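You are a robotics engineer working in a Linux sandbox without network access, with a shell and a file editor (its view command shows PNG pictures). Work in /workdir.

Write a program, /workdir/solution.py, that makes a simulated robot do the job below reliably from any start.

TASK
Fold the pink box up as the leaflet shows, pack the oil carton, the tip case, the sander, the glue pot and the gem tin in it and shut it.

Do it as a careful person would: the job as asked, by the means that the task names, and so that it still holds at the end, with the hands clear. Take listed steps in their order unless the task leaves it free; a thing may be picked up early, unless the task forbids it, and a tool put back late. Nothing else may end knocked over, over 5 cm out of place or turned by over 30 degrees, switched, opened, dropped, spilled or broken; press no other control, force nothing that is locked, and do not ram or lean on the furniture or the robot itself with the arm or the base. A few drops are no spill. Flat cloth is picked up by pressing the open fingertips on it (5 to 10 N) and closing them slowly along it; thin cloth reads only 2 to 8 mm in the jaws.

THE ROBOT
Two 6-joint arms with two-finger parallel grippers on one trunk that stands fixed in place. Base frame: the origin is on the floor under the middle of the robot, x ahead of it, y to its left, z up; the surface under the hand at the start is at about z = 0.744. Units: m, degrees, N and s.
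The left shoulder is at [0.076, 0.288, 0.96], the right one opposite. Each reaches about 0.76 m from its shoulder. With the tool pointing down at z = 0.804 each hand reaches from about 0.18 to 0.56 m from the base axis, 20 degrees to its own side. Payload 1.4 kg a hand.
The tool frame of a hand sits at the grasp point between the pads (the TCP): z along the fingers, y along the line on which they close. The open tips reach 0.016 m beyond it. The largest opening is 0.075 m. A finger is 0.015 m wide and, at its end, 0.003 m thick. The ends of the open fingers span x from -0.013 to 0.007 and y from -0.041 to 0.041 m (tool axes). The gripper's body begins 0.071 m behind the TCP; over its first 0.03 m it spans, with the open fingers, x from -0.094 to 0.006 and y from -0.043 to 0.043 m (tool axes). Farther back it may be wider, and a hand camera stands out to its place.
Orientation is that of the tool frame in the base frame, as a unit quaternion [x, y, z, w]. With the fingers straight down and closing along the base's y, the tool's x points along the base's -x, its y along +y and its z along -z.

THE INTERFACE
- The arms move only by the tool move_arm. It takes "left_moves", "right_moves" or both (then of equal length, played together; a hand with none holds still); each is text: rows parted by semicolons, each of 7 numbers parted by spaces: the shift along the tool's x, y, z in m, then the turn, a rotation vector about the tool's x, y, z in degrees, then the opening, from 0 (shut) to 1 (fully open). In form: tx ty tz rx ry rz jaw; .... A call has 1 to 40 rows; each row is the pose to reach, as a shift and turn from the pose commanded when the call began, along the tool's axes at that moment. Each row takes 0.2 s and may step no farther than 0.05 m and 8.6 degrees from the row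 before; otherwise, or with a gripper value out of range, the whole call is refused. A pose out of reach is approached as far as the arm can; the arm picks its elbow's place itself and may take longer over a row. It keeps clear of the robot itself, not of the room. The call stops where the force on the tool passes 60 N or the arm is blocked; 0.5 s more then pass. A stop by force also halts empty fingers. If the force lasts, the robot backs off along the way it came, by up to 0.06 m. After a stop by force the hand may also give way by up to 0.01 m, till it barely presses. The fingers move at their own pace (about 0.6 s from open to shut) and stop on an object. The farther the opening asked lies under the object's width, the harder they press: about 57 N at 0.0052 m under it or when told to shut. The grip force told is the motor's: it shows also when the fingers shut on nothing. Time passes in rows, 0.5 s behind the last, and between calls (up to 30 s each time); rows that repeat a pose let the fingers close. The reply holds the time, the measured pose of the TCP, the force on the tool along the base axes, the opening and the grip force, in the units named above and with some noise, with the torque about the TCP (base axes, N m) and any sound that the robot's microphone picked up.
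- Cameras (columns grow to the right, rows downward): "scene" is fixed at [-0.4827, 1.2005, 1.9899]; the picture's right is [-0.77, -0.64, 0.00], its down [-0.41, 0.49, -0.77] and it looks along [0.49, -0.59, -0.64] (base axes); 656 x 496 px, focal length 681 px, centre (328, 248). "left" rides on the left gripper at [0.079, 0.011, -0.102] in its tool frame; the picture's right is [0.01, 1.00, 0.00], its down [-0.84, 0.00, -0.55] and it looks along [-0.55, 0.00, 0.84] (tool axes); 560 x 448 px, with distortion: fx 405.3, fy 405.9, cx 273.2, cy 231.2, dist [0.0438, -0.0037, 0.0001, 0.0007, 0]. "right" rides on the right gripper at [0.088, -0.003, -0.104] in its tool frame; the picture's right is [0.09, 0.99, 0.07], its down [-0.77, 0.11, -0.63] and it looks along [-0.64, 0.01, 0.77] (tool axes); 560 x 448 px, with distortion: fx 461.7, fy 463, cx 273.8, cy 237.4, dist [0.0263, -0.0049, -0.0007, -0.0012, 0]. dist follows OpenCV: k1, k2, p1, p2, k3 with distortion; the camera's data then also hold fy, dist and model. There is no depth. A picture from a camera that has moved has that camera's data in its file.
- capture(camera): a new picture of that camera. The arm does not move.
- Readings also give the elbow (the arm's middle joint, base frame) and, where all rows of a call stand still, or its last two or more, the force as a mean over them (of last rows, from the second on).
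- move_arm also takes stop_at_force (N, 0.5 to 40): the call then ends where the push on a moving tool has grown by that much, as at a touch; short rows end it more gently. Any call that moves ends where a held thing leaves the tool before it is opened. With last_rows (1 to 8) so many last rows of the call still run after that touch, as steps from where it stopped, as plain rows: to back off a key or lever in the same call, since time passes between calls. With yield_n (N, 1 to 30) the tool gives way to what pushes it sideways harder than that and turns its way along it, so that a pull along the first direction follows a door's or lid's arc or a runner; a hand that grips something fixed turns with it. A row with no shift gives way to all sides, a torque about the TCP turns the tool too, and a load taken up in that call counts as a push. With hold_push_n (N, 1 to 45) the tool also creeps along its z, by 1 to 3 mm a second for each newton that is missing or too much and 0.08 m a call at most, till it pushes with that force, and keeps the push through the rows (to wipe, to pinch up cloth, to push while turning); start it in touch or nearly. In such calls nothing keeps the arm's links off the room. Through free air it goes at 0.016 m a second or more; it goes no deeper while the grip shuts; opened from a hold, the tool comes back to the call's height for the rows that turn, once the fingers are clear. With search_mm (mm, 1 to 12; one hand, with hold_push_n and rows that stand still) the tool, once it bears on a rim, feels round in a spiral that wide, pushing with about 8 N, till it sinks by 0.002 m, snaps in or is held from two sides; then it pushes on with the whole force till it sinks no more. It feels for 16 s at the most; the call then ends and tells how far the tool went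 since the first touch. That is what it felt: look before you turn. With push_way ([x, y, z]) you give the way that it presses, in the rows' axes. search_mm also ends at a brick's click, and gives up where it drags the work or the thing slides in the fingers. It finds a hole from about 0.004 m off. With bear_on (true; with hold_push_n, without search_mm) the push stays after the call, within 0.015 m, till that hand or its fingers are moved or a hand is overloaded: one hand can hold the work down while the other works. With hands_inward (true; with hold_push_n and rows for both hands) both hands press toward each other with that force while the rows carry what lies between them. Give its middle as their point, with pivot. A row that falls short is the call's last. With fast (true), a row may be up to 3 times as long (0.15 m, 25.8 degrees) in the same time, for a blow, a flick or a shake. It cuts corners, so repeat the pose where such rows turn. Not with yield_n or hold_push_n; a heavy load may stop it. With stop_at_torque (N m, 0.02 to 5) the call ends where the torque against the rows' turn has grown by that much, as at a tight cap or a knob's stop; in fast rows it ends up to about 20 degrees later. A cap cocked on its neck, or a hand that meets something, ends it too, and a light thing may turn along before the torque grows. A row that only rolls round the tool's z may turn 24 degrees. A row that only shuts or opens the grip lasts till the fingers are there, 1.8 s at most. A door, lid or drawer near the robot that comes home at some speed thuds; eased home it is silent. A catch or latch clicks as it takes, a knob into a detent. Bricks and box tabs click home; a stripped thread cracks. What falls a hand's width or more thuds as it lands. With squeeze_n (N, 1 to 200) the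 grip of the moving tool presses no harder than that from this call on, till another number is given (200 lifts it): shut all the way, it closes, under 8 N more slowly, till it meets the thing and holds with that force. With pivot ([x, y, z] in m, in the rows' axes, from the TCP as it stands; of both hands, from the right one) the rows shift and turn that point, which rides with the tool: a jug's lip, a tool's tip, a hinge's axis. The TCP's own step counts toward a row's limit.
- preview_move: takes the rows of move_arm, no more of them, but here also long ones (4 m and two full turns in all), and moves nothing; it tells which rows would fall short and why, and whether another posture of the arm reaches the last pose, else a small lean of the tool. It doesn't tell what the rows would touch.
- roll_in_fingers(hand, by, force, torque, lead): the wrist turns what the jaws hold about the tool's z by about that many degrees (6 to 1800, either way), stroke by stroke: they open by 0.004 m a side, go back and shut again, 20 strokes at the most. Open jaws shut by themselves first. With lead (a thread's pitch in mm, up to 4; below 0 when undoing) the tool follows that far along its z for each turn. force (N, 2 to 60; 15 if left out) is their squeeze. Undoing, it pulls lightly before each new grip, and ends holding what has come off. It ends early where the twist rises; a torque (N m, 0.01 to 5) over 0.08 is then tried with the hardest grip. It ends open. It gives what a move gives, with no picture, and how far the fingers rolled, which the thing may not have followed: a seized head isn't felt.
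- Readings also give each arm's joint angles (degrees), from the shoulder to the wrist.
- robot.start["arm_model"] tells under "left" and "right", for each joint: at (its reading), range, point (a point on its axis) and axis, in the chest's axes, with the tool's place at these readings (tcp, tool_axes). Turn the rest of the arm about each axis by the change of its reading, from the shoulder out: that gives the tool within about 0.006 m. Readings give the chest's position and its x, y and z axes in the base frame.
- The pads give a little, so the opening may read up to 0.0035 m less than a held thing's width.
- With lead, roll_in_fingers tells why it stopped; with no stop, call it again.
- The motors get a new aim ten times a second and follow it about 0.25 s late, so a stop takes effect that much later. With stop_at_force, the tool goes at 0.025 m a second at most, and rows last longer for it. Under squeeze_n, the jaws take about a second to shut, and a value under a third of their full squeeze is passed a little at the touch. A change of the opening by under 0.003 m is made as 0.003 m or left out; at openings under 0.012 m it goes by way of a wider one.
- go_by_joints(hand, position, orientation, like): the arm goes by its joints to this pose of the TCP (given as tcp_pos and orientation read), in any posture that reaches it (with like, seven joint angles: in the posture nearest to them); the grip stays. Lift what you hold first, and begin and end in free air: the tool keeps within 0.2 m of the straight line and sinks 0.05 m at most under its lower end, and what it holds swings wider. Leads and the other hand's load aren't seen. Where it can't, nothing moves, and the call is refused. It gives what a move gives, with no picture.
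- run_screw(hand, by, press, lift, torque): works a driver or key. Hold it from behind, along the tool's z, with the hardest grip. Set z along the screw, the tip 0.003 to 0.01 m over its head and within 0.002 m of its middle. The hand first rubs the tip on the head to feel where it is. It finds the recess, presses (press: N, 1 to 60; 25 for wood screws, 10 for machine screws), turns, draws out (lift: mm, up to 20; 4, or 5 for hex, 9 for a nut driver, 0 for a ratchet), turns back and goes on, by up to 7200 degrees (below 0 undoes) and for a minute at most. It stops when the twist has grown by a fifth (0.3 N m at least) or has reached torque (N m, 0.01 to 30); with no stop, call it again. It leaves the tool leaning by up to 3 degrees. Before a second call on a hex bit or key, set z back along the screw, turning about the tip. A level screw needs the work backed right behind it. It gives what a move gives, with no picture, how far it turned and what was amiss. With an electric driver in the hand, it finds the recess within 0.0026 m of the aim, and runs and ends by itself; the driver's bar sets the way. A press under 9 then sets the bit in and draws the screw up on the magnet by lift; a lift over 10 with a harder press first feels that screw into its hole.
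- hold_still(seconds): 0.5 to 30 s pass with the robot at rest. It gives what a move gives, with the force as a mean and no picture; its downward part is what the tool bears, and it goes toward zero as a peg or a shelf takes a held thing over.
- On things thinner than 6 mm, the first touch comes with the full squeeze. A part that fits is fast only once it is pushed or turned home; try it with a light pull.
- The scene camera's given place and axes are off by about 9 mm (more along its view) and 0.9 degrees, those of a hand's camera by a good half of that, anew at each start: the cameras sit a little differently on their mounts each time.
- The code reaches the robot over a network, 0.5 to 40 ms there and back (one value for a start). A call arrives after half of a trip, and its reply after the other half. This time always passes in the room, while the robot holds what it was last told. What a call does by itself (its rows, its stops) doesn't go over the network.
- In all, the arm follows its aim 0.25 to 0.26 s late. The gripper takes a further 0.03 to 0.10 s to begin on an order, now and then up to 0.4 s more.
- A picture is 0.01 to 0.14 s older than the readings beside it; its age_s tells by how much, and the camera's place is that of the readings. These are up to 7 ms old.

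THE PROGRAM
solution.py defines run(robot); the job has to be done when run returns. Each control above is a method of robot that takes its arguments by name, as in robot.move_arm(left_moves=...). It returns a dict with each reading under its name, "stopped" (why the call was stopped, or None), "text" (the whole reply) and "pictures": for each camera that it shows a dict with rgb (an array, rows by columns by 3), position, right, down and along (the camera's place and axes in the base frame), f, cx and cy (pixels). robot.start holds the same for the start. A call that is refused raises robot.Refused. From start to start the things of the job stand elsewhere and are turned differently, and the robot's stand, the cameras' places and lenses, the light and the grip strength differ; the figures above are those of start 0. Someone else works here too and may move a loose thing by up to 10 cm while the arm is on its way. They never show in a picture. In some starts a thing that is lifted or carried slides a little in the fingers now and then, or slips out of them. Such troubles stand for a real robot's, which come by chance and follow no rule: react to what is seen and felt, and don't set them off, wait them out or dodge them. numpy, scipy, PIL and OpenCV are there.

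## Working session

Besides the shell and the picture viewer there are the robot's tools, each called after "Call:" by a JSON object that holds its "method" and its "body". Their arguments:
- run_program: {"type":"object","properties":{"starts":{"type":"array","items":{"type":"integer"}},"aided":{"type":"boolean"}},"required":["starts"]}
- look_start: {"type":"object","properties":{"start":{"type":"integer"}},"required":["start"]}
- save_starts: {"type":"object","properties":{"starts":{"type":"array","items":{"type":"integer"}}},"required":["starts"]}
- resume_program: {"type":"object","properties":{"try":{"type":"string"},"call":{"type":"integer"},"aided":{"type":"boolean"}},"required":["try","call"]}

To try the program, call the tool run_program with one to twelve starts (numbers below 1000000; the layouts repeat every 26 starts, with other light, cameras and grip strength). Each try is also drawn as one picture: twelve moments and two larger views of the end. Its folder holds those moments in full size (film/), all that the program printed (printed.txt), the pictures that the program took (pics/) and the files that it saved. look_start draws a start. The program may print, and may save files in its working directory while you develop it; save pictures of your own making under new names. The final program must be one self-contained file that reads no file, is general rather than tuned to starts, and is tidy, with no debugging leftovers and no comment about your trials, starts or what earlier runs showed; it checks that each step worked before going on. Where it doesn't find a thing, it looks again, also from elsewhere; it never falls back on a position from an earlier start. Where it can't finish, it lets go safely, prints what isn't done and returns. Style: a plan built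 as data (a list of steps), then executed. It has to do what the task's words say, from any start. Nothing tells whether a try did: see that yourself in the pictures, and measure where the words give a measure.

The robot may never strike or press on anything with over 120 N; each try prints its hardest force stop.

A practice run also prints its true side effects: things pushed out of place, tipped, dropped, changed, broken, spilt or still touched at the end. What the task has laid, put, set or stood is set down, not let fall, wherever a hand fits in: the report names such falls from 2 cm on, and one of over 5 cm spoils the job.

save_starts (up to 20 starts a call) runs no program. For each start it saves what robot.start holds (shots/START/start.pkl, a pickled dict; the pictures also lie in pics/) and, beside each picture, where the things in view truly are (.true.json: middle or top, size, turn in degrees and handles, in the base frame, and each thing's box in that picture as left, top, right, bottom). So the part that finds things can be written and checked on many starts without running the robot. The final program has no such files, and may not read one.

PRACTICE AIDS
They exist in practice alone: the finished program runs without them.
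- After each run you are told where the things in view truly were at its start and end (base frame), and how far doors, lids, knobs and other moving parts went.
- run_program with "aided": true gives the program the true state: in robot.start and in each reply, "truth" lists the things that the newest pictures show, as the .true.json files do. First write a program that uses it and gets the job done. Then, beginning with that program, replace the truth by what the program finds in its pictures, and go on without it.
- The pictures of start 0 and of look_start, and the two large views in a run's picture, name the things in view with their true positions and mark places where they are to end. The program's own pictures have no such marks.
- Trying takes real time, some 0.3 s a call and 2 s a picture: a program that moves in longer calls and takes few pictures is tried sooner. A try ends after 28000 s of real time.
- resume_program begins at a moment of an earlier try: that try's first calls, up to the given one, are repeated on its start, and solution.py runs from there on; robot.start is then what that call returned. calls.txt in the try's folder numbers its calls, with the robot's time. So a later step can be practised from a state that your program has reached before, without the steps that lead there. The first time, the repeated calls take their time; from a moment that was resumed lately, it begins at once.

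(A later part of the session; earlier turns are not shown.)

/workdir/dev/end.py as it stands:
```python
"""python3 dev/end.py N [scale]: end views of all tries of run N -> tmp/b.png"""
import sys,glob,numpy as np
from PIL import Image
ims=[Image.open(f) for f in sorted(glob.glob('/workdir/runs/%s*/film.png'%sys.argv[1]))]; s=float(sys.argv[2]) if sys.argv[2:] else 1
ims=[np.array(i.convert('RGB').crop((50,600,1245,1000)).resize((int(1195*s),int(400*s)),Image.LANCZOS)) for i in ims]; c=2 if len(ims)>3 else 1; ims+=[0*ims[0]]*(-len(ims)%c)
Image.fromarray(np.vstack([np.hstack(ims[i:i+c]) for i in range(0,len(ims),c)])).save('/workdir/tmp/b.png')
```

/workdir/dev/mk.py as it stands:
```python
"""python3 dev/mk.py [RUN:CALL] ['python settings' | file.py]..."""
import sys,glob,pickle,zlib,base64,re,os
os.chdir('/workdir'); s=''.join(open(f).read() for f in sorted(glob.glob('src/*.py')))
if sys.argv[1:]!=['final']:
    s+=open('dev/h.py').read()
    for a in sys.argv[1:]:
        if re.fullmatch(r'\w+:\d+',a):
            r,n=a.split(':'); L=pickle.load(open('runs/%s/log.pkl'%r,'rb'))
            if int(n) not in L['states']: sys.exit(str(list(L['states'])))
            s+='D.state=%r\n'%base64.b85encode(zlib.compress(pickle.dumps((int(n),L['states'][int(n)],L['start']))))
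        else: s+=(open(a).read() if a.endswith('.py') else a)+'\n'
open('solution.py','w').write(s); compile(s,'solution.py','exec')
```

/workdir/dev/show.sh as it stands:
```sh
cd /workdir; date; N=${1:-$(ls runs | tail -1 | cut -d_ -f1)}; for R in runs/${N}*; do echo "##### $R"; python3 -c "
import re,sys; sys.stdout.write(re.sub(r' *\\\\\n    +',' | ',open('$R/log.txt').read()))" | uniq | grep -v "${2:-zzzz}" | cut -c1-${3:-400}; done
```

```bash
cd /workdir && bash dev/show.sh 090 zzz 700
```

```text
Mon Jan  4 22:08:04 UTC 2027
##### runs/090_start13
== left wing #597 t845 cpu1
 > fold_wing #597
  .stand left 0.7,- rej0 0s
     -2,0,-2 LS=92 RS=90 LBE=93 RBE=92 FW=89 WT=83 IW=96 BW=49 LW=59 | 3,0,7 | -2,2,-2  \
  glance v6 0.86 (347,269,50) d 3,-4,-0,-0.7 LS=90/92 RS=90/90 LFE=90/? RFE=90/? LBE=92/93 RBE=89/92 FW=90/89 WT=90/83 IW=90/96 BW=53/49 LID=40/? LW=59/59
     -1,1,-1 | -1,-0,-2 LID=45 | -0,0,-0 | 2,1,-2 BW=65 | 1,1,-0 LW=69 | 2,1,0 LW=82 | 2,0,1 LID=52 LW=100 | 2,-1,2 LID=50 LW=126 | -3,-1,1 BW=58 LID=52 LW=172 | gap 5.3
     -1,-2,1 BW=52 LID=50 LW=139 | -1,-0,-1 BW=50 LID=46 LW=109 | -1,-1,-0 LW=95 | -0,-0,1 | -2,-2,8 | -0,-3,-0 | -0,-3,-0  \
  look v25 0.79 (348,267,50) d 2,-8,-0,-0.6 LID=39/45 LW=94/95 FL=0/-9
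== right wing #645 t895 cpu2
 > roll_tab #645
  shift to 380,140 -10
  look v28 0.83 (384,137,-10) d 1,-7,-0,-0.4 RFE=90/90 LBE=95/?
  .stand right -,-,-,0.2,0.6,-,-,0.4,0.0,-,0.3 rej0 4s
  glance v31 0.84 (382,138,-11) d 0,-6,-0,-0.6 LBE=90/93 BW=48/49 LID=45/?
  look v34 0.82 (383,137,-10) d 1,-7,-0,-0.2 RBE=86/92 BW=56/? LID=36/45 RW=65/61
 > fold_wing #673
  .stand right -,1.2,-,0.9,-,4.1 rej0 2s
     -1,1,-1 RW=61 | -3,1,-1 | -6,-0,-5  \
  glance v40 0.75 (383,135,-11) d -0,-8,-0,-0.8 BW=52/49 LID=39/45 RW=70/61
     -0,-0,-2 FL=-9 | -0,-0,0 | 1,-0,-1 | 3,1,2 BW=66 LID=52 | 3,-0,1 RW=66 | 4,0,3 RW=76 | 2,3,3 RW=97 | 1,4,6 LID=49 RW=119 | -0,2,5 BW=60 RW=172 | gap 4.9
     -0,2,2 BW=55 RW=134 | 1,0,1 BW=52 RW=101 | 1,-0,-0 LID=46 RW=93 | -0,-0,-0 | -3,2,-1 | -1,0,1 | 2,-1,1  \
  look v59 0.83 (386,137,-10) d 2,-7,-0,-0.3 LBE=94/? RW=88/93
== end #723 t999 cpu11
```

```bash
cd /workdir && python3 dev/mk.py ''
```

```text
(no output)
```

Call:
{"method": "run_program", "body": {"starts": [0,3,17,22,5,11,20,24], "aided": true}}

```text
start 0: the program ran to its end; ended at 1193 s after 731 calls; force stops 0; side effects: none; picture: runs/091_start0/film.png
truly, at the start (base frame, m): pink box middle [0.391, 0.14, 0.746], turned -95.0 degrees; oil carton middle [0.503, -0.237, 0.761], turned 67.0 degrees; pink box inside top [0.393, 0.14, 0.747], turned -95.0 degrees; tip case middle [0.432, -0.192, 0.761], turned -121.0 degrees; sander middle [0.386, -0.177, 0.762], turned -115.0 degrees; glue pot middle [0.342, -0.166, 0.762], turned -162.0 degrees; gem tin middle [0.307, -0.115, 0.762], turned 36.0 degrees; pink box right front ear middle [0.278, 0.03, 0.746], turned to -0.0 degrees (shut 90.0, open 0.0); pink box front wall middle [0.291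, 0.15, 0.746], turned to -0.0 degrees (shut 90.0, open 0.0); pink box right side middle [0.38, 0.02, 0.746], turned to 0.0 degrees (shut 90.0, open 0.0); kit goods board middle [0.39, -0.184, 0.748], turned -111.0 degrees; pink box wall top middle [0.264, 0.153, 0.746], turned to -0.0 degrees (shut 90.0, open 0.0); pink box inner wall middle [0.237, 0.155, 0.746], turned to 0.0 degrees (shut 90.0, open 0.0); pink box right back ear middle [0.48, 0.011, 0.746], turned to 0.0 degrees (shut 90.0, open 0.0); pink box back wall middle [0.492, 0.131, 0.746], turned to -0.0 degrees (shut 90.0, open 0.0); pink box left front ear middle [0.301, 0.27, 0.746], turned to -0.0 degrees (shut 90.0, open 0.0)
truly, at the end (base frame, m): pink box middle [0.361, -0.06, 0.746], turned -11.0 degrees; oil carton middle [0.411, -0.039, 0.756], turned 170.0 degrees; pink box inside top [0.361, -0.059, 0.747], turned -11.0 degrees; tip case middle [0.32, -0.072, 0.755], turned -12.0 degrees; sander middle [0.337, -0.023, 0.757], turned -12.0 degrees; glue pot middle [0.421, -0.098, 0.756], turned 11.0 degrees; gem tin middle [0.383, -0.088, 0.756], turned 124.0 degrees; pink box lid flap middle [0.375, 0.012, 0.93], turned to 67.1 degrees (shut 90.0, open 0.0); pink box lid middle [0.38, 0.038, 0.854], turned to 46.4 degrees (shut 90.0, open 0.0); pink box left lid wing middle [0.288, 0.037, 0.855], turned to 98.4 degrees (shut 90.0, open 0.0); pink box wall top middle [0.347, -0.133, 0.794], turned to 86.2 degrees (shut 90.0, open 0.0); pink box right lid wing middle [0.466, 0.003, 0.855], turned to 92.4 degrees (shut 90.0, open 0.0); pink box left front ear middle [0.282, -0.12, 0.769], turned to 89.6 degrees (shut 90.0, open 0.0); pink box inner wall middle [0.348, -0.129, 0.771], turned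 to 93.0 degrees (shut 90.0, open 0.0); pink box front wall middle [0.347, -0.136, 0.77], turned to 89.4 degrees (shut 90.0, open 0.0); pink box left side middle [0.267, -0.043, 0.77], turned to 91.4 degrees (shut 90.0, open 0.0)
truly, parts that move: pink box right front ear turns from 90 (shut) to 0 (open) degrees: -0 at the start, -18.8 to 172 on the way, 89.6 at the end; pink box front wall turns from 90 (shut) to 0 (open) degrees: -0 at the start, -0.5 to 91.3 on the way, 89.4 at the end; pink box right side turns from 90 (shut) to 0 (open) degrees: 0 at the start, 0 to 142.9 on the way, 90.2 at the end; pink box wall top turns from 90 (shut) to 0 (open) degrees: -0 at the start, -0 to 97.1 on the way, 86.2 at the end; pink box inner wall turns from 90 (shut) to 0 (open) degrees: 0 at the start, 0 to 101.9 on the way, 93 at the end; pink box right back ear turns from 90 (shut) to 0 (open) degrees: 0 at the start, -18.7 to 172 on the way, 89.1 at the end; pink box back wall turns from 90 (shut) to 0 (open) degrees: -0 at the start, -1.4 to 90.5 on the way, 82.5 at the end; pink box left front ear turns from 90 (shut) to 0 (open) degrees: -0 at the start, -20.3 to 172 on the way, 89.6 at the end

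start 3: the program ran to its end; ended at 1304 s after 809 calls; force stops 0; side effects: none; picture: runs/091_start3/film.png
truly, at the start (base frame, m): pink box middle [0.432, 0.185, 0.749], turned -98.0 degrees; oil carton middle [0.475, -0.04, 0.766], turned 128.0 degrees; pink box inside top [0.434, 0.184, 0.751], turned -98.0 degrees; tip case middle [0.459, -0.105, 0.765], turned -27.0 degrees; sander middle [0.418, -0.153, 0.766], turned 137.0 degrees; glue pot middle [0.398, -0.2, 0.765], turned -120.0 degrees; gem tin middle [0.329, -0.201, 0.765], turned 180.0 degrees; pink box right front ear middle [0.314, 0.08, 0.749], turned to -0.0 degrees (shut 90.0, open 0.0); pink box wall top middle [0.305, 0.203, 0.749], turned to -0.0 degrees (shut 90.0, open 0.0); pink box front wall middle [0.333, 0.199, 0.749], turned to -0.0 degrees (shut 90.0, open 0.0); pink box inner wall middle [0.279, 0.207, 0.749], turned to -0.0 degrees (shut 90.0, open 0.0); pink box right side middle [0.415, 0.065, 0.749], turned to 0.0 degrees (shut 90.0, open 0.0); pink box left front ear middle [0.348, 0.318, 0.749], turned to -0.0 degrees (shut 90.0, open 0.0); pink box left side middle [0.449, 0.304, 0.749], turned to 0.0 degrees (shut 90.0, open 0.0); pink box right back ear middle [0.514, 0.051, 0.749], turned to 0.0 degrees (shut 90.0, open 0.0); pink box back wall middle [0.532, 0.17, 0.749], turned to -0.0 degrees (shut 90.0, open 0.0)
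truly, at the end (base frame, m): pink box middle [0.335, 0.143, 0.749], turned -11.0 degrees; oil carton middle [0.287, 0.159, 0.76], turned 163.0 degrees; pink box inside top [0.336, 0.145, 0.751], turned -11.0 degrees; tip case middle [0.333, 0.095, 0.759], turned 169.0 degrees; sander middle [0.27, 0.135, 0.76], turned -17.0 degrees; glue pot middle [0.282, 0.102, 0.759], turned 5.0 degrees; gem tin middle [0.249, 0.11, 0.759], turned 169.0 degrees; pink box lid flap middle [0.349, 0.214, 0.934], turned to 66.3 degrees (shut 90.0, open 0.0); pink box left lid wing middle [0.262, 0.24, 0.859], turned to 92.5 degrees (shut 90.0, open 0.0); pink box lid middle [0.355, 0.24, 0.858], turned to 45.8 degrees (shut 90.0, open 0.0); pink box right lid wing middle [0.439, 0.205, 0.859], turned to 98.2 degrees (shut 90.0, open 0.0); pink box wall top middle [0.321, 0.071, 0.798], turned to 81.2 degrees (shut 90.0, open 0.0); pink box left back ear middle [0.281, 0.229, 0.774], turned to 88.8 degrees (shut 90.0, open 0.0); pink box back wall middle [0.353, 0.234, 0.768], turned to 50.8 degrees (shut 90.0, open 0.0); pink box inner wall middle [0.322, 0.075, 0.775], turned to 97.8 degrees (shut 90.0, open 0.0); pink box front wall middle [0.32, 0.068, 0.773], turned to 89.5 degrees (shut 90.0, open 0.0)
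truly, parts that move: pink box right front ear turns from 90 (shut) to 0 (open) degrees: -0 at the start, -21.5 to 172 on the way, 89.6 at the end; pink box wall top turns from 90 (shut) to 0 (open) degrees: -0 at the start, -0 to 97.9 on the way, 81.2 at the end; pink box front wall turns from 90 (shut) to 0 (open) degrees: -0 at the start, -3.1 to 91.2 on the way, 89.5 at the end; pink box inner wall turns from 90 (shut) to 0 (open) degrees: -0 at the start, -0 to 109 on the way, 97.8 at the end; pink box right side turns from 90 (shut) to 0 (open) degrees: 0 at the start, 0 to 143.9 on the way, 90.3 at the end; pink box left front ear turns from 90 (shut) to 0 (open) degrees: -0 at the start, -22.3 to 172 on the way, 89.6 at the end; pink box left side turns from 90 (shut) to 0 (open) degrees: 0 at the start, 0 to 144.2 on the way, 89.4 at the end; pink box right back ear turns from 90 (shut) to 0 (open) degrees: 0 at the start, -21.5 to 172 on the way, 89.6 at the end

start 17: the program ran to its end; ended at 915 s after 586 calls; force stops 0; side effects: none; picture: runs/091_start17/film.png
truly, at the start (base frame, m): pink box middle [0.422, 0.049, 0.739], turned -132.0 degrees; oil carton middle [0.434, -0.371, 0.756], turned 170.0 degrees; pink box inside top [0.423, 0.048, 0.741], turned -132.0 degrees; tip case middle [0.403, -0.318, 0.755], turned 20.0 degrees; sander middle [0.375, -0.247, 0.757], turned 11.0 degrees; glue pot middle [0.316, -0.201, 0.755], turned -33.0 degrees; gem tin middle [0.351, -0.139, 0.756], turned -28.0 degrees; pink box right front ear middle [0.265, 0.027, 0.739], turned to -0.0 degrees (shut 90.0, open 0.0); pink box right side middle [0.342, -0.042, 0.739], turned to 0.0 degrees (shut 90.0, open 0.0); kit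 goods board middle [0.361, -0.268, 0.742], turned -152.0 degrees; pink box front wall middle [0.346, 0.116, 0.739], turned to -0.0 degrees (shut 90.0, open 0.0); pink box wall top middle [0.326, 0.134, 0.739], turned to -0.0 degrees (shut 90.0, open 0.0); pink box inner wall middle [0.306, 0.152, 0.739], turned to 0.0 degrees (shut 90.0, open 0.0); pink box right back ear middle [0.417, -0.108, 0.739], turned to 0.0 degrees (shut 90.0, open 0.0); pink box back wall middle [0.497, -0.018, 0.739], turned to -0.0 degrees (shut 90.0, open 0.0); pink box left front ear middle [0.425, 0.207, 0.739], turned to -0.0 degrees (shut 90.0, open 0.0)
truly, at the end (base frame, m): pink box middle [0.386, 0.214, 0.739], turned -73.0 degrees; oil carton middle [0.434, -0.371, 0.756], turned 170.0 degrees; pink box inside top [0.388, 0.215, 0.741], turned -73.0 degrees; tip case middle [0.403, -0.318, 0.755], turned 20.0 degrees; sander middle [0.375, -0.247, 0.757], turned 11.0 degrees; glue pot middle [0.316, -0.201, 0.755], turned -33.0 degrees; gem tin middle [0.351, -0.139, 0.756], turned -28.0 degrees; pink box lid flap middle [0.461, 0.237, 0.936], turned to 1.2 degrees (shut 90.0, open 0.0); pink box left lid wing middle [0.432, 0.333, 0.847], turned to 60.3 degrees (shut 90.0, open 0.0); pink box lid middle [0.477, 0.241, 0.847], turned to 50.2 degrees (shut 90.0, open 0.0); pink box wall top middle [0.316, 0.193, 0.788], turned to 84.0 degrees (shut 90.0, open 0.0); pink box right lid wing middle [0.508, 0.136, 0.849], turned to 0.6 degrees (shut 90.0, open 0.0); pink box inner wall middle [0.319, 0.194, 0.764], turned to 95.1 degrees (shut 90.0, open 0.0); pink box front wall middle [0.313, 0.192, 0.763], turned to 89.4 degrees (shut 90.0, open 0.0); pink box left side middle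 [0.358, 0.306, 0.763], turned to 91.6 degrees (shut 90.0, open 0.0); pink box right side middle [0.414, 0.122, 0.763], turned to 90.9 degrees (shut 90.0, open 0.0)
truly, parts that move: pink box right front ear turns from 90 (shut) to 0 (open) degrees: -0 at the start, -20 to 172 on the way, 89.6 at the end; pink box right side turns from 90 (shut) to 0 (open) degrees: 0 at the start, 0 to 143.2 on the way, 90.9 at the end; pink box front wall turns from 90 (shut) to 0 (open) degrees: -0 at the start, -1.4 to 91.4 on the way, 89.4 at the end; pink box wall top turns from 90 (shut) to 0 (open) degrees: -0 at the start, -0 to 97.5 on the way, 84 at the end; pink box inner wall turns from 90 (shut) to 0 (open) degrees: 0 at the start, 0 to 109.3 on the way, 95.1 at the end; pink box right back ear turns from 90 (shut) to 0 (open) degrees: 0 at the start, -19.9 to 172 on the way, 91 at the end; pink box back wall turns from 90 (shut) to 0 (open) degrees: -0 at the start, -1.3 to 90.6 on the way, 50 at the end; pink box left front ear turns from 90 (shut) to 0 (open) degrees: -0 at the start, -27 to 172 on the way, 89.6 at the end

start 22: the program ran to its end; ended at 1280 s after 792 calls; force stops 0; side effects: none; picture: runs/091_start22/film.png
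truly, at the start (base frame, m): pink box middle [0.478, 0.217, 0.734], turned -90.0 degrees; oil carton middle [0.571, -0.018, 0.75], turned 103.0 degrees; pink box inside top [0.48, 0.217, 0.735], turned -90.0 degrees; tip case middle [0.633, -0.009, 0.749], turned -90.0 degrees; sander middle [0.498, -0.004, 0.75], turned -69.0 degrees; glue pot middle [0.382, 0.022, 0.75], turned 91.0 degrees; gem tin middle [0.436, -0.002, 0.749], turned -61.0 degrees; pink box wall top middle [0.35, 0.217, 0.734], turned to -0.0 degrees (shut 90.0, open 0.0); pink box inner wall middle [0.323, 0.217, 0.734], turned to 0.0 degrees (shut 90.0, open 0.0); pink box front wall middle [0.377, 0.217, 0.734], turned to -0.0 degrees (shut 90.0, open 0.0); pink box right front ear middle [0.376, 0.096, 0.734], turned to -0.0 degrees (shut 90.0, open 0.0); pink box left front ear middle [0.375, 0.337, 0.734], turned to -0.0 degrees (shut 90.0, open 0.0); kit goods board middle [0.516, -0.001, 0.737], turned -88.0 degrees; pink box right side middle [0.478, 0.096, 0.734], turned to 0.0 degrees (shut 90.0, open 0.0); pink box left side middle [0.478, 0.338, 0.734], turned to 0.0 degrees (shut 90.0, open 0.0); pink box back wall middle [0.579, 0.217, 0.734], turned to -0.0 degrees (shut 90.0, open 0.0)
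truly, at the end (base frame, m): pink box middle [0.353, 0.175, 0.734], turned -27.0 degrees; pink box inside top [0.353, 0.176, 0.735], turned -27.0 degrees; pink box wall top middle [0.32, 0.109, 0.782], turned to 86.7 degrees (shut 90.0, open 0.0); pink box lid middle [0.356, 0.181, 0.78], turned to 93.9 degrees (shut 90.0, open 0.0); pink box left back ear middle [0.323, 0.271, 0.758], turned to 89.4 degrees (shut 90.0, open 0.0); pink box lid flap middle [0.323, 0.116, 0.758], turned to 85.8 degrees (shut 90.0, open 0.0); pink box inner wall middle [0.321, 0.112, 0.759], turned to 92.4 degrees (shut 90.0, open 0.0); pink box front wall middle [0.318, 0.106, 0.758], turned to 89.4 degrees (shut 90.0, open 0.0); pink box back wall middle [0.387, 0.244, 0.758], turned to 87.5 degrees (shut 90.0, open 0.0); pink box left lid wing middle [0.273, 0.219, 0.762], turned to 93.3 degrees (shut 90.0, open 0.0); pink box left side middle [0.266, 0.218, 0.758], turned to 90.0 degrees (shut 90.0, open 0.0); pink box right lid wing middle [0.436, 0.138, 0.762], turned to 93.4 degrees (shut 90.0, open 0.0); pink box right side middle [0.439, 0.131, 0.758], turned to 90.5 degrees (shut 90.0, open 0.0); kit goods board middle [0.516, -0.001, 0.737], turned -88.0 degrees
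truly, parts that move: pink box wall top turns from 90 (shut) to 0 (open) degrees: -0 at the start, -0 to 96.5 on the way, 86.7 at the end; pink box inner wall turns from 90 (shut) to 0 (open) degrees: 0 at the start, 0 to 110.1 on the way, 92.4 at the end; pink box front wall turns from 90 (shut) to 0 (open) degrees: -0 at the start, -1.9 to 91.2 on the way, 89.4 at the end; pink box right front ear turns from 90 (shut) to 0 (open) degrees: -0 at the start, -27.9 to 172 on the way, 89.6 at the end; pink box left front ear turns from 90 (shut) to 0 (open) degrees: -0 at the start, -22 to 172 on the way, 89.6 at the end; pink box right side turns from 90 (shut) to 0 (open) degrees: 0 at the start, 0 to 146.8 on the way, 90.5 at the end; pink box left side turns from 90 (shut) to 0 (open) degrees: 0 at the start, 0 to 144.1 on the way, 90 at the end; pink box back wall turns from 90 (shut) to 0 (open) degrees: -0 at the start, -1.1 to 90.6 on the way, 87.5 at the end

start 5: the program ran to its end; ended at 1191 s after 763 calls; force stops 0; side effects: none; picture: runs/091_start5/film.png
truly, at the start (base frame, m): pink box middle [0.463, 0.114, 0.742], turned -84.0 degrees; oil carton middle [0.548, -0.236, 0.758], turned 41.0 degrees; pink box inside top [0.465, 0.115, 0.744], turned -84.0 degrees; tip case middle [0.488, -0.221, 0.757], turned -121.0 degrees; sander middle [0.447, -0.2, 0.758], turned 60.0 degrees; glue pot middle [0.396, -0.16, 0.757], turned 28.0 degrees; gem tin middle [0.372, -0.09, 0.757], turned 9.0 degrees; pink box inner wall middle [0.309, 0.097, 0.742], turned to 0.0 degrees (shut 90.0, open 0.0); pink box wall top middle [0.336, 0.1, 0.742], turned to -0.0 degrees (shut 90.0, open 0.0); pink box front wall middle [0.363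, 0.103, 0.742], turned to -0.0 degrees (shut 90.0, open 0.0); pink box right front ear middle [0.374, -0.017, 0.742], turned to -0.0 degrees (shut 90.0, open 0.0); pink box left front ear middle [0.348, 0.223, 0.742], turned to -0.0 degrees (shut 90.0, open 0.0); kit goods board middle [0.445, -0.178, 0.745], turned -130.0 degrees; pink box right side middle [0.476, -0.006, 0.742], turned to 0.0 degrees (shut 90.0, open 0.0); pink box left side middle [0.45, 0.234, 0.742], turned to 0.0 degrees (shut 90.0, open 0.0); pink box back wall middle [0.563, 0.125, 0.742], turned to -0.0 degrees (shut 90.0, open 0.0)
truly, at the end (base frame, m): pink box middle [0.38, 0.088, 0.742], turned -29.0 degrees; pink box lid flap middle [0.349, 0.032, 0.809], turned to 89.0 degrees (shut 90.0, open 0.0); pink box wall top middle [0.344, 0.023, 0.79], turned to 90.8 degrees (shut 90.0, open 0.0); pink box lid middle [0.385, 0.097, 0.809], turned to 78.8 degrees (shut 90.0, open 0.0); pink box left lid wing middle [0.301, 0.134, 0.792], turned to 92.4 degrees (shut 90.0, open 0.0); pink box inner wall middle [0.346, 0.027, 0.766], turned to 88.3 degrees (shut 90.0, open 0.0); pink box front wall middle [0.343, 0.02, 0.766], turned to 89.4 degrees (shut 90.0, open 0.0); pink box left back ear middle [0.354, 0.185, 0.766], turned to 89.4 degrees (shut 90.0, open 0.0); pink box right lid wing middle [0.461, 0.047, 0.792], turned to 91.8 degrees (shut 90.0, open 0.0); pink box left side middle [0.295, 0.134, 0.766], turned to 90.6 degrees (shut 90.0, open 0.0); pink box back wall middle [0.417, 0.156, 0.766], turned to 85.8 degrees (shut 90.0, open 0.0); pink box right side middle [0.464, 0.041, 0.766], turned to 90.3 degrees (shut 90.0, open 0.0); kit goods board middle [0.447, -0.184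, 0.745], turned -129.0 degrees
truly, parts that move: pink box inner wall turns from 90 (shut) to 0 (open) degrees: 0 at the start, 0 to 110.1 on the way, 88.3 at the end; pink box wall top turns from 90 (shut) to 0 (open) degrees: -0 at the start, -0 to 96.8 on the way, 90.8 at the end; pink box front wall turns from 90 (shut) to 0 (open) degrees: -0 at the start, -1.4 to 91.2 on the way, 89.4 at the end; pink box right front ear turns from 90 (shut) to 0 (open) degrees: -0 at the start, -19.6 to 172 on the way, 89.6 at the end; pink box left front ear turns from 90 (shut) to 0 (open) degrees: -0 at the start, -11.5 to 172 on the way, 89.6 at the end; pink box right side turns from 90 (shut) to 0 (open) degrees: 0 at the start, 0 to 143.2 on the way, 90.3 at the end; pink box left side turns from 90 (shut) to 0 (open) degrees: 0 at the start, 0 to 140 on the way, 90.6 at the end; pink box back wall turns from 90 (shut) to 0 (open) degrees: -0 at the start, -0.8 to 90.6 on the way, 85.8 at the end

start 11: the program ran to its end; ended at 1281 s after 765 calls; force stops 0; side effects: none; picture: runs/091_start11/film.png
truly, at the start (base frame, m): pink box middle [0.395, 0.171, 0.739], turned -84.0 degrees; oil carton middle [0.435, -0.043, 0.755], turned 101.0 degrees; pink box inside top [0.397, 0.171, 0.74], turned -84.0 degrees; tip case middle [0.494, -0.051, 0.755], turned -64.0 degrees; sander middle [0.552, -0.029, 0.756], turned 148.0 degrees; glue pot middle [0.333, -0.014, 0.755], turned -30.0 degrees; gem tin middle [0.384, -0.095, 0.755], turned -144.0 degrees; pink box left side middle [0.382, 0.291, 0.739], turned to 0.0 degrees (shut 90.0, open 0.0); pink box front wall middle [0.295, 0.16, 0.739], turned to -0.0 degrees (shut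 90.0, open 0.0); pink box back wall middle [0.495, 0.183, 0.739], turned to -0.0 degrees (shut 90.0, open 0.0); pink box left front ear middle [0.28, 0.279, 0.739], turned to -0.0 degrees (shut 90.0, open 0.0); pink box wall top middle [0.268, 0.157, 0.739], turned to -0.0 degrees (shut 90.0, open 0.0); pink box left back ear middle [0.481, 0.302, 0.739], turned to 0.0 degrees (shut 90.0, open 0.0); kit goods board middle [0.447, -0.052, 0.742], turned -89.0 degrees; pink box right front ear middle [0.307, 0.04, 0.739], turned to -0.0 degrees (shut 90.0, open 0.0); pink box inner wall middle [0.241, 0.154, 0.739], turned to -0.0 degrees (shut 90.0, open 0.0)
truly, at the end (base frame, m): pink box middle [0.327, 0.076, 0.739], turned 2.0 degrees; pink box wall top middle [0.33, 0.003, 0.787], turned to 86.8 degrees (shut 90.0, open 0.0); pink box lid middle [0.327, 0.083, 0.788], turned to 91.8 degrees (shut 90.0, open 0.0); pink box lid flap middle [0.33, 0.011, 0.769], turned to 87.6 degrees (shut 90.0, open 0.0); pink box left front ear middle [0.263, 0.0, 0.763], turned to 89.6 degrees (shut 90.0, open 0.0); pink box left back ear middle [0.255, 0.147, 0.763], turned to 89.4 degrees (shut 90.0, open 0.0); pink box left lid wing middle [0.236, 0.076, 0.77], turned to 94.3 degrees (shut 90.0, open 0.0); pink box inner wall middle [0.33, 0.006, 0.764], turned to 92.4 degrees (shut 90.0, open 0.0); pink box back wall middle [0.324, 0.154, 0.763], turned to 87.3 degrees (shut 90.0, open 0.0); pink box front wall middle [0.33, -0.001, 0.763], turned to 89.4 degrees (shut 90.0, open 0.0); pink box left side middle [0.231, 0.072, 0.763], turned to 90.4 degrees (shut 90.0, open 0.0); pink box right lid wing middle [0.418, 0.084, 0.77], turned to 91.4 degrees (shut 90.0,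 open 0.0); pink box right side middle [0.424, 0.08, 0.763], turned to 89.1 degrees (shut 90.0, open 0.0); kit goods board middle [0.448, -0.062, 0.742], turned -88.0 degrees
truly, parts that move: pink box left side turns from 90 (shut) to 0 (open) degrees: 0 at the start, 0 to 143.2 on the way, 90.4 at the end; pink box front wall turns from 90 (shut) to 0 (open) degrees: -0 at the start, -0.2 to 91.1 on the way, 89.4 at the end; pink box back wall turns from 90 (shut) to 0 (open) degrees: -0 at the start, -1.2 to 90.6 on the way, 87.3 at the end; pink box left front ear turns from 90 (shut) to 0 (open) degrees: -0 at the start, -19.8 to 172 on the way, 89.6 at the end; pink box wall top turns from 90 (shut) to 0 (open) degrees: -0 at the start, -0 to 98.5 on the way, 86.8 at the end; pink box left back ear turns from 90 (shut) to 0 (open) degrees: 0 at the start, -19.7 to 172 on the way, 89.4 at the end; pink box right front ear turns from 90 (shut) to 0 (open) degrees: -0 at the start, -21.8 to 172 on the way, 89.6 at the end; pink box inner wall turns from 90 (shut) to 0 (open) degrees: -0 at the start, -0 to 108.5 on the way, 92.4 at the end

start 20: the program ran to its end; ended at 206 s after 225 calls; force stops 0; side effects: none; picture: runs/091_start20/film.png
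truly, at the start (base frame, m): pink box middle [0.435, 0.09, 0.737], turned -7.0 degrees; oil carton middle [0.505, -0.335, 0.754], turned 31.0 degrees; pink box inside top [0.435, 0.092, 0.739], turned -7.0 degrees; tip case middle [0.46, -0.302, 0.753], turned -134.0 degrees; sander middle [0.438, -0.253, 0.755], turned -125.0 degrees; glue pot middle [0.372, -0.139, 0.754], turned 21.0 degrees; gem tin middle [0.363, -0.2, 0.754], turned 162.0 degrees; kit goods board middle [0.429, -0.256, 0.741], turned -146.0 degrees; pink box left front ear middle [0.303, 0.003, 0.737], turned to -0.0 degrees (shut 90.0, open 0.0); pink box left side middle [0.315, 0.105, 0.737], turned to 0.0 degrees (shut 90.0, open 0.0); pink box left back ear middle [0.327, 0.204, 0.737], turned to 0.0 degrees (shut 90.0, open 0.0); pink box front wall middle [0.423, -0.01, 0.737], turned to -0.0 degrees (shut 90.0, open 0.0); pink box wall top middle [0.42, -0.037, 0.737], turned to -0.0 degrees (shut 90.0, open 0.0); pink box inner wall middle [0.417, -0.064, 0.737], turned to -0.0 degrees (shut 90.0, open 0.0); pink box back wall middle [0.447, 0.19, 0.737], turned to -0.0 degrees (shut 90.0, open 0.0); pink box left lid wing middle [0.349, 0.301, 0.737], turned to 0.0 degrees (shut 90.0, open 0.0)
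truly, at the end (base frame, m): pink box middle [0.399, 0.1, 0.737], turned -11.0 degrees; oil carton middle [0.505, -0.336, 0.754], turned 32.0 degrees; pink box inside top [0.4, 0.101, 0.739], turned -11.0 degrees; sander middle [0.437, -0.255, 0.755], turned -124.0 degrees; glue pot middle [0.369, -0.142, 0.754], turned 21.0 degrees; gem tin middle [0.362, -0.203, 0.754], turned 163.0 degrees; pink box left front ear middle [0.261, 0.023, 0.737], turned to 0.0 degrees (shut 90.0, open 0.0); pink box back wall middle [0.419, 0.199, 0.737], turned to -0.0 degrees (shut 90.0, open 0.0); pink box front wall middle [0.38, 0.001, 0.737], turned to 0.0 degrees (shut 90.0, open 0.0); pink box left side middle [0.281, 0.123, 0.737], turned to 0.0 degrees (shut 90.0, open 0.0); pink box wall top middle [0.375, -0.026, 0.737], turned to 0.0 degrees (shut 90.0, open 0.0); pink box left back ear middle [0.301, 0.221, 0.737], turned to 0.0 degrees (shut 90.0, open 0.0); pink box inner wall middle [0.369, -0.052, 0.737], turned to 0.0 degrees (shut 90.0, open 0.0); pink box lid middle [0.437, 0.292, 0.737], turned to 0.0 degrees (shut 90.0, open 0.0); pink box left lid wing middle [0.33, 0.317, 0.737], turned to 0.0 degrees (shut 90.0, open 0.0); pink box right back ear middle [0.537, 0.175, 0.737], turned to 0.0 degrees (shut 90.0, open 0.0)
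truly, parts that move: pink box left front ear turns from 90 (shut) to 0 (open) degrees: -0 at the start, -0 to -0 on the way, 0 at the end; pink box left side turns from 90 (shut) to 0 (open) degrees: 0 at the start, 0 to 0 on the way, 0 at the end; pink box left back ear turns from 90 (shut) to 0 (open) degrees: 0 at the start, 0 to 0 on the way, 0 at the end; pink box front wall turns from 90 (shut) to 0 (open) degrees: -0 at the start, -0 to -0 on the way, 0 at the end; pink box wall top turns from 90 (shut) to 0 (open) degrees: -0 at the start, -0 to -0 on the way, 0 at the end; pink box inner wall turns from 90 (shut) to 0 (open) degrees: -0 at the start, -0 to -0 on the way, 0 at the end; pink box back wall turns from 90 (shut) to 0 (open) degrees: -0 at the start, -0 to -0 on the way, -0 at the end; pink box left lid wing turns from 90 (shut) to 0 (open) degrees: 0 at the start, 0 to 0 on the way, 0 at the end

start 24: the program ran to its end; ended at 200 s after 225 calls; force stops 0; side effects: none; picture: runs/091_start24/film.png
truly, at the start (base frame, m): pink box middle [0.48, 0.114, 0.736], turned -12.0 degrees; oil carton middle [0.548, -0.192, 0.754], turned -83.0 degrees; pink box inside top [0.48, 0.116, 0.738], turned -12.0 degrees; tip case middle [0.491, -0.188, 0.753], turned -94.0 degrees; sander middle [0.412, -0.202, 0.753], turned 72.0 degrees; glue pot middle [0.654, -0.244, 0.753], turned -99.0 degrees; gem tin middle [0.6, -0.213, 0.752], turned 163.0 degrees; pink box left front ear middle [0.34, 0.04, 0.736], turned to -0.0 degrees (shut 90.0, open 0.0); pink box left side middle [0.362, 0.14, 0.736], turned to 0.0 degrees (shut 90.0, open 0.0); pink box front wall middle [0.458, 0.015, 0.736], turned to -0.0 degrees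 (shut 90.0, open 0.0); pink box wall top middle [0.452, -0.011, 0.736], turned to -0.0 degrees (shut 90.0, open 0.0); pink box inner wall middle [0.447, -0.038, 0.736], turned to -0.0 degrees (shut 90.0, open 0.0); kit goods board middle [0.535, -0.205, 0.74], turned 81.0 degrees; pink box left back ear middle [0.384, 0.238, 0.736], turned to 0.0 degrees (shut 90.0, open 0.0); pink box back wall middle [0.502, 0.212, 0.736], turned to -0.0 degrees (shut 90.0, open 0.0); pink box right front ear middle [0.576, -0.012, 0.736], turned to -0.0 degrees (shut 90.0, open 0.0)
truly, at the end (base frame, m): pink box middle [0.444, 0.079, 0.737], turned -16.0 degrees; oil carton middle [0.548, -0.192, 0.754], turned -83.0 degrees; pink box inside top [0.444, 0.08, 0.738], turned -16.0 degrees; tip case middle [0.491, -0.188, 0.753], turned -94.0 degrees; sander middle [0.412, -0.202, 0.753], turned 72.0 degrees; glue pot middle [0.654, -0.244, 0.753], turned -99.0 degrees; gem tin middle [0.6, -0.213, 0.752], turned 163.0 degrees; pink box left back ear middle [0.355, 0.208, 0.737], turned to 0.0 degrees (shut 90.0, open 0.0); pink box back wall middle [0.471, 0.175, 0.737], turned to -0.0 degrees (shut 90.0, open 0.0); pink box left front ear middle [0.299, 0.013, 0.737], turned to 0.0 degrees (shut 90.0, open 0.0); pink box left lid wing middle [0.392, 0.301, 0.737], turned to 0.0 degrees (shut 90.0, open 0.0); pink box left side middle [0.328, 0.112, 0.737], turned to 0.0 degrees (shut 90.0, open 0.0); pink box front wall middle [0.416, -0.018, 0.737], turned to 0.0 degrees (shut 90.0, open 0.0); pink box lid middle [0.498, 0.267, 0.737], turned to -0.0 degrees (shut 90.0, open 0.0); pink box wall top middle [0.408, -0.045, 0.737], turned to -0.0 degrees (shut 90.0, open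 0.0); pink box inner wall middle [0.401, -0.07, 0.737], turned to -0.0 degrees (shut 90.0, open 0.0)
truly, parts that move: pink box left front ear turns from 90 (shut) to 0 (open) degrees: -0 at the start, -0 to -0 on the way, 0 at the end; pink box left side turns from 90 (shut) to 0 (open) degrees: 0 at the start, 0 to 0 on the way, 0 at the end; pink box front wall turns from 90 (shut) to 0 (open) degrees: -0 at the start, -0 to -0 on the way, 0 at the end; pink box wall top turns from 90 (shut) to 0 (open) degrees: -0 at the start, -0 to -0 on the way, -0 at the end; pink box inner wall turns from 90 (shut) to 0 (open) degrees: -0 at the start, -0 to -0 on the way, -0 at the end; pink box left back ear turns from 90 (shut) to 0 (open) degrees: 0 at the start, 0 to 0 on the way, 0 at the end; pink box back wall turns from 90 (shut) to 0 (open) degrees: -0 at the start, -0 to -0 on the way, -0 at the end; pink box right front ear turns from 90 (shut) to 0 (open) degrees: -0 at the start, -0 to -0 on the way, 0 at the end
```

```bash
cd /workdir; for s in 0 3 17 22 5 11 20 24; do echo "## $s"; grep -E '^==|^[a-zA-Z]' runs/091_start$s/log.txt | sed -E 's/^== ([a-z ]+) #([0-9]+) t([0-9]+).*/\1#\2/' | sed -E 's/left /L/; s/right /R/; s/front /F/; s/back /B/' | uniq -c | sed -E 's/^ +1 //; s/^ +//' | tr '\n' ';' | cut -c1-900; echo; done
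```

```text
## 0
blank#0;right#41;left#74;Lside#91;Rside#106;RFear#121;RBear#184;LFear#216;LBear#264;Fwall#296;Bwall#357;Lwing#414;Rwing#479;flap#540;oil carton#556;tip case#590;sander#610;glue pot#630;gem tin#650;lid#669;GAVE UP lid;end#731;

## 3
blank#0;right#41;left#59;Lside#76;Rside#91;RFear#106;RBear#154;LFear#188;LBear#252;Fwall#284;Bwall#348;Lwing#408;Rwing#470;Rwing: a pose was out of reach;flap#560;oil carton#592;oil carton: the fingers missed the glue pot;tip case#740;sander#740;glue pot#740;gem tin#740;lid#740;GAVE UP lid;end#809;

## 17
blank#0;right#41;left#58;Lside#80;Rside#108;RFear#135;RBear#181;LFear#213;LBear#277;Fwall#309;Bwall#371;Lwing#444;GAVE UP Lwing;end#586;

## 22
blank#0;right#41;right: the hands find no room;left#107;Lside#129;Rside#144;RFear#173;RBear#223;LFear#257;LBear#302;Fwall#334;Bwall#380;Lwing#428;Rwing#491;flap#553;oil carton#593;tip case#712;sander#748;glue pot#748;gem tin#748;lid#748;end#792;

## 5
blank#0;right#41;left#58;Lside#75;Rside#90;RFear#105;RBear#139;LFear#188;LBear#236;Fwall#268;Bwall#332;Lwing#389;Rwing#450;flap#512;oil carton#528;oil carton: the fingers missed the gem tin;tip case#661;sander#661;glue pot#661;gem tin#661;lid#661;GAVE UP lid;end#763;

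## 11
blank#0;right#41;left#74;Lside#91;Rside#106;RFear#121;RBear#167;RBear: a pose was out of reach;LFear#221;LBear#282;Fwall#314;Bwall#362;Lwing#427;Rwing#488;flap#549;oil carton#565;tip case#591;sander#628;glue pot#697;gem tin#697;lid#697;end#765;

## 20
blank#0;right#41;right: the box is not to be made out;5 right: the box is not where it was;GAVE UP right;end#225;

## 24
blank#0;right#41;right: the box is not to be made out;5 right: the box is not where it was;GAVE UP right;end#225;
```

```bash
cd /workdir && for s in 20 24; do head -24 runs/091_start$s/log.txt | cut -c1-260; done; python3 dev/end.py 091 0.45
```

```text
== blank #0 t0 cpu0
  survey v16 0.79 (432,85,83) d -3,-5,1,0.2 
  survey v22 0.81 (432,88,83) d -3,-2,0,0.1 
  look v25 0.84 (431,87,83) d -4,-3,1,0.1 
== right #41 t28 cpu7
 > catch_side #41
  shift to 340,80 0
  look v28 0.05 (402,78,-59) d 6,-2,1,-139.4 
  look v31 0.04 (361,122,-59) d -35,42,1,-139.3 
  look v34 0.06 (396,76,-61) d 0,-4,1,-140.7 
right: the box is not to be made out
  look v37 0.05 (402,76,-61) d 6,-4,1,-140.8 
  look v40 0.04 (367,92,-57) d -29,12,1,-137.3 
  look v43 0.09 (389,90,61) d -7,10,0,-19.5 
 > catch_side #84
  .stand right -,0.3 rej0 2s
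  glance v46 0.11 (341,53,-8) d -55,-27,1,-87.6 
right: the box is not where it was
  look v49 0.08 (387,87,-21) d -9,2,1,-101.4 
  look v52 0.08 (392,97,60) d -4,12,1,-20.1 
  look v55 0.08 (389,97,61) d -7,12,1,-19.5 
 > catch_side #111
  .stand right -,0.2 rej0 1s
  glance v58 0.17 (346,54,-8) d -50,-31,1,-88.2 
== blank #0 t0 cpu0
  survey v16 0.75 (473,117,78) d -7,3,4,-0.4 
  survey v22 0.79 (472,116,78) d -8,2,1,-0.3 
  look v25 0.82 (470,115,78) d -10,1,3,-0.5 
== right #41 t26 cpu6
 > catch_side #41
  shift to 380,80 0
  look v28 0.33 (436,78,71) d -12,1,2,-3.1 
  look v31 0.12 (426,86,62) d -22,9,2,-12.4 
  look v34 0.13 (425,83,63) d -23,6,2,-11.4 
right: the box is not to be made out
  look v37 0.10 (411,79,53) d -37,2,2,-20.8 
  look v40 0.13 (418,77,61) d -30,-0,2,-13.2 
  look v43 0.13 (422,79,62) d -26,2,2,-12.3 
 > catch_side #84
  .stand right -,0.0 rej0 1s
  glance v46 0.10 (377,59,-6) d -71,-18,2,-80.0 
right: the box is not where it was
  look v49 0.06 (340,50,39) d -106,-28,2,-35.0 
  look v52 0.13 (415,75,60) d -31,-3,2,-13.6 
  look v55 0.09 (388,77,53) d -58,-1,2,-20.7 
 > catch_side #111
  .stand right -,0.0 rej0 1s
  glance v58 0.11 (369,82,-12) d -77,4,2,-85.8 
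```

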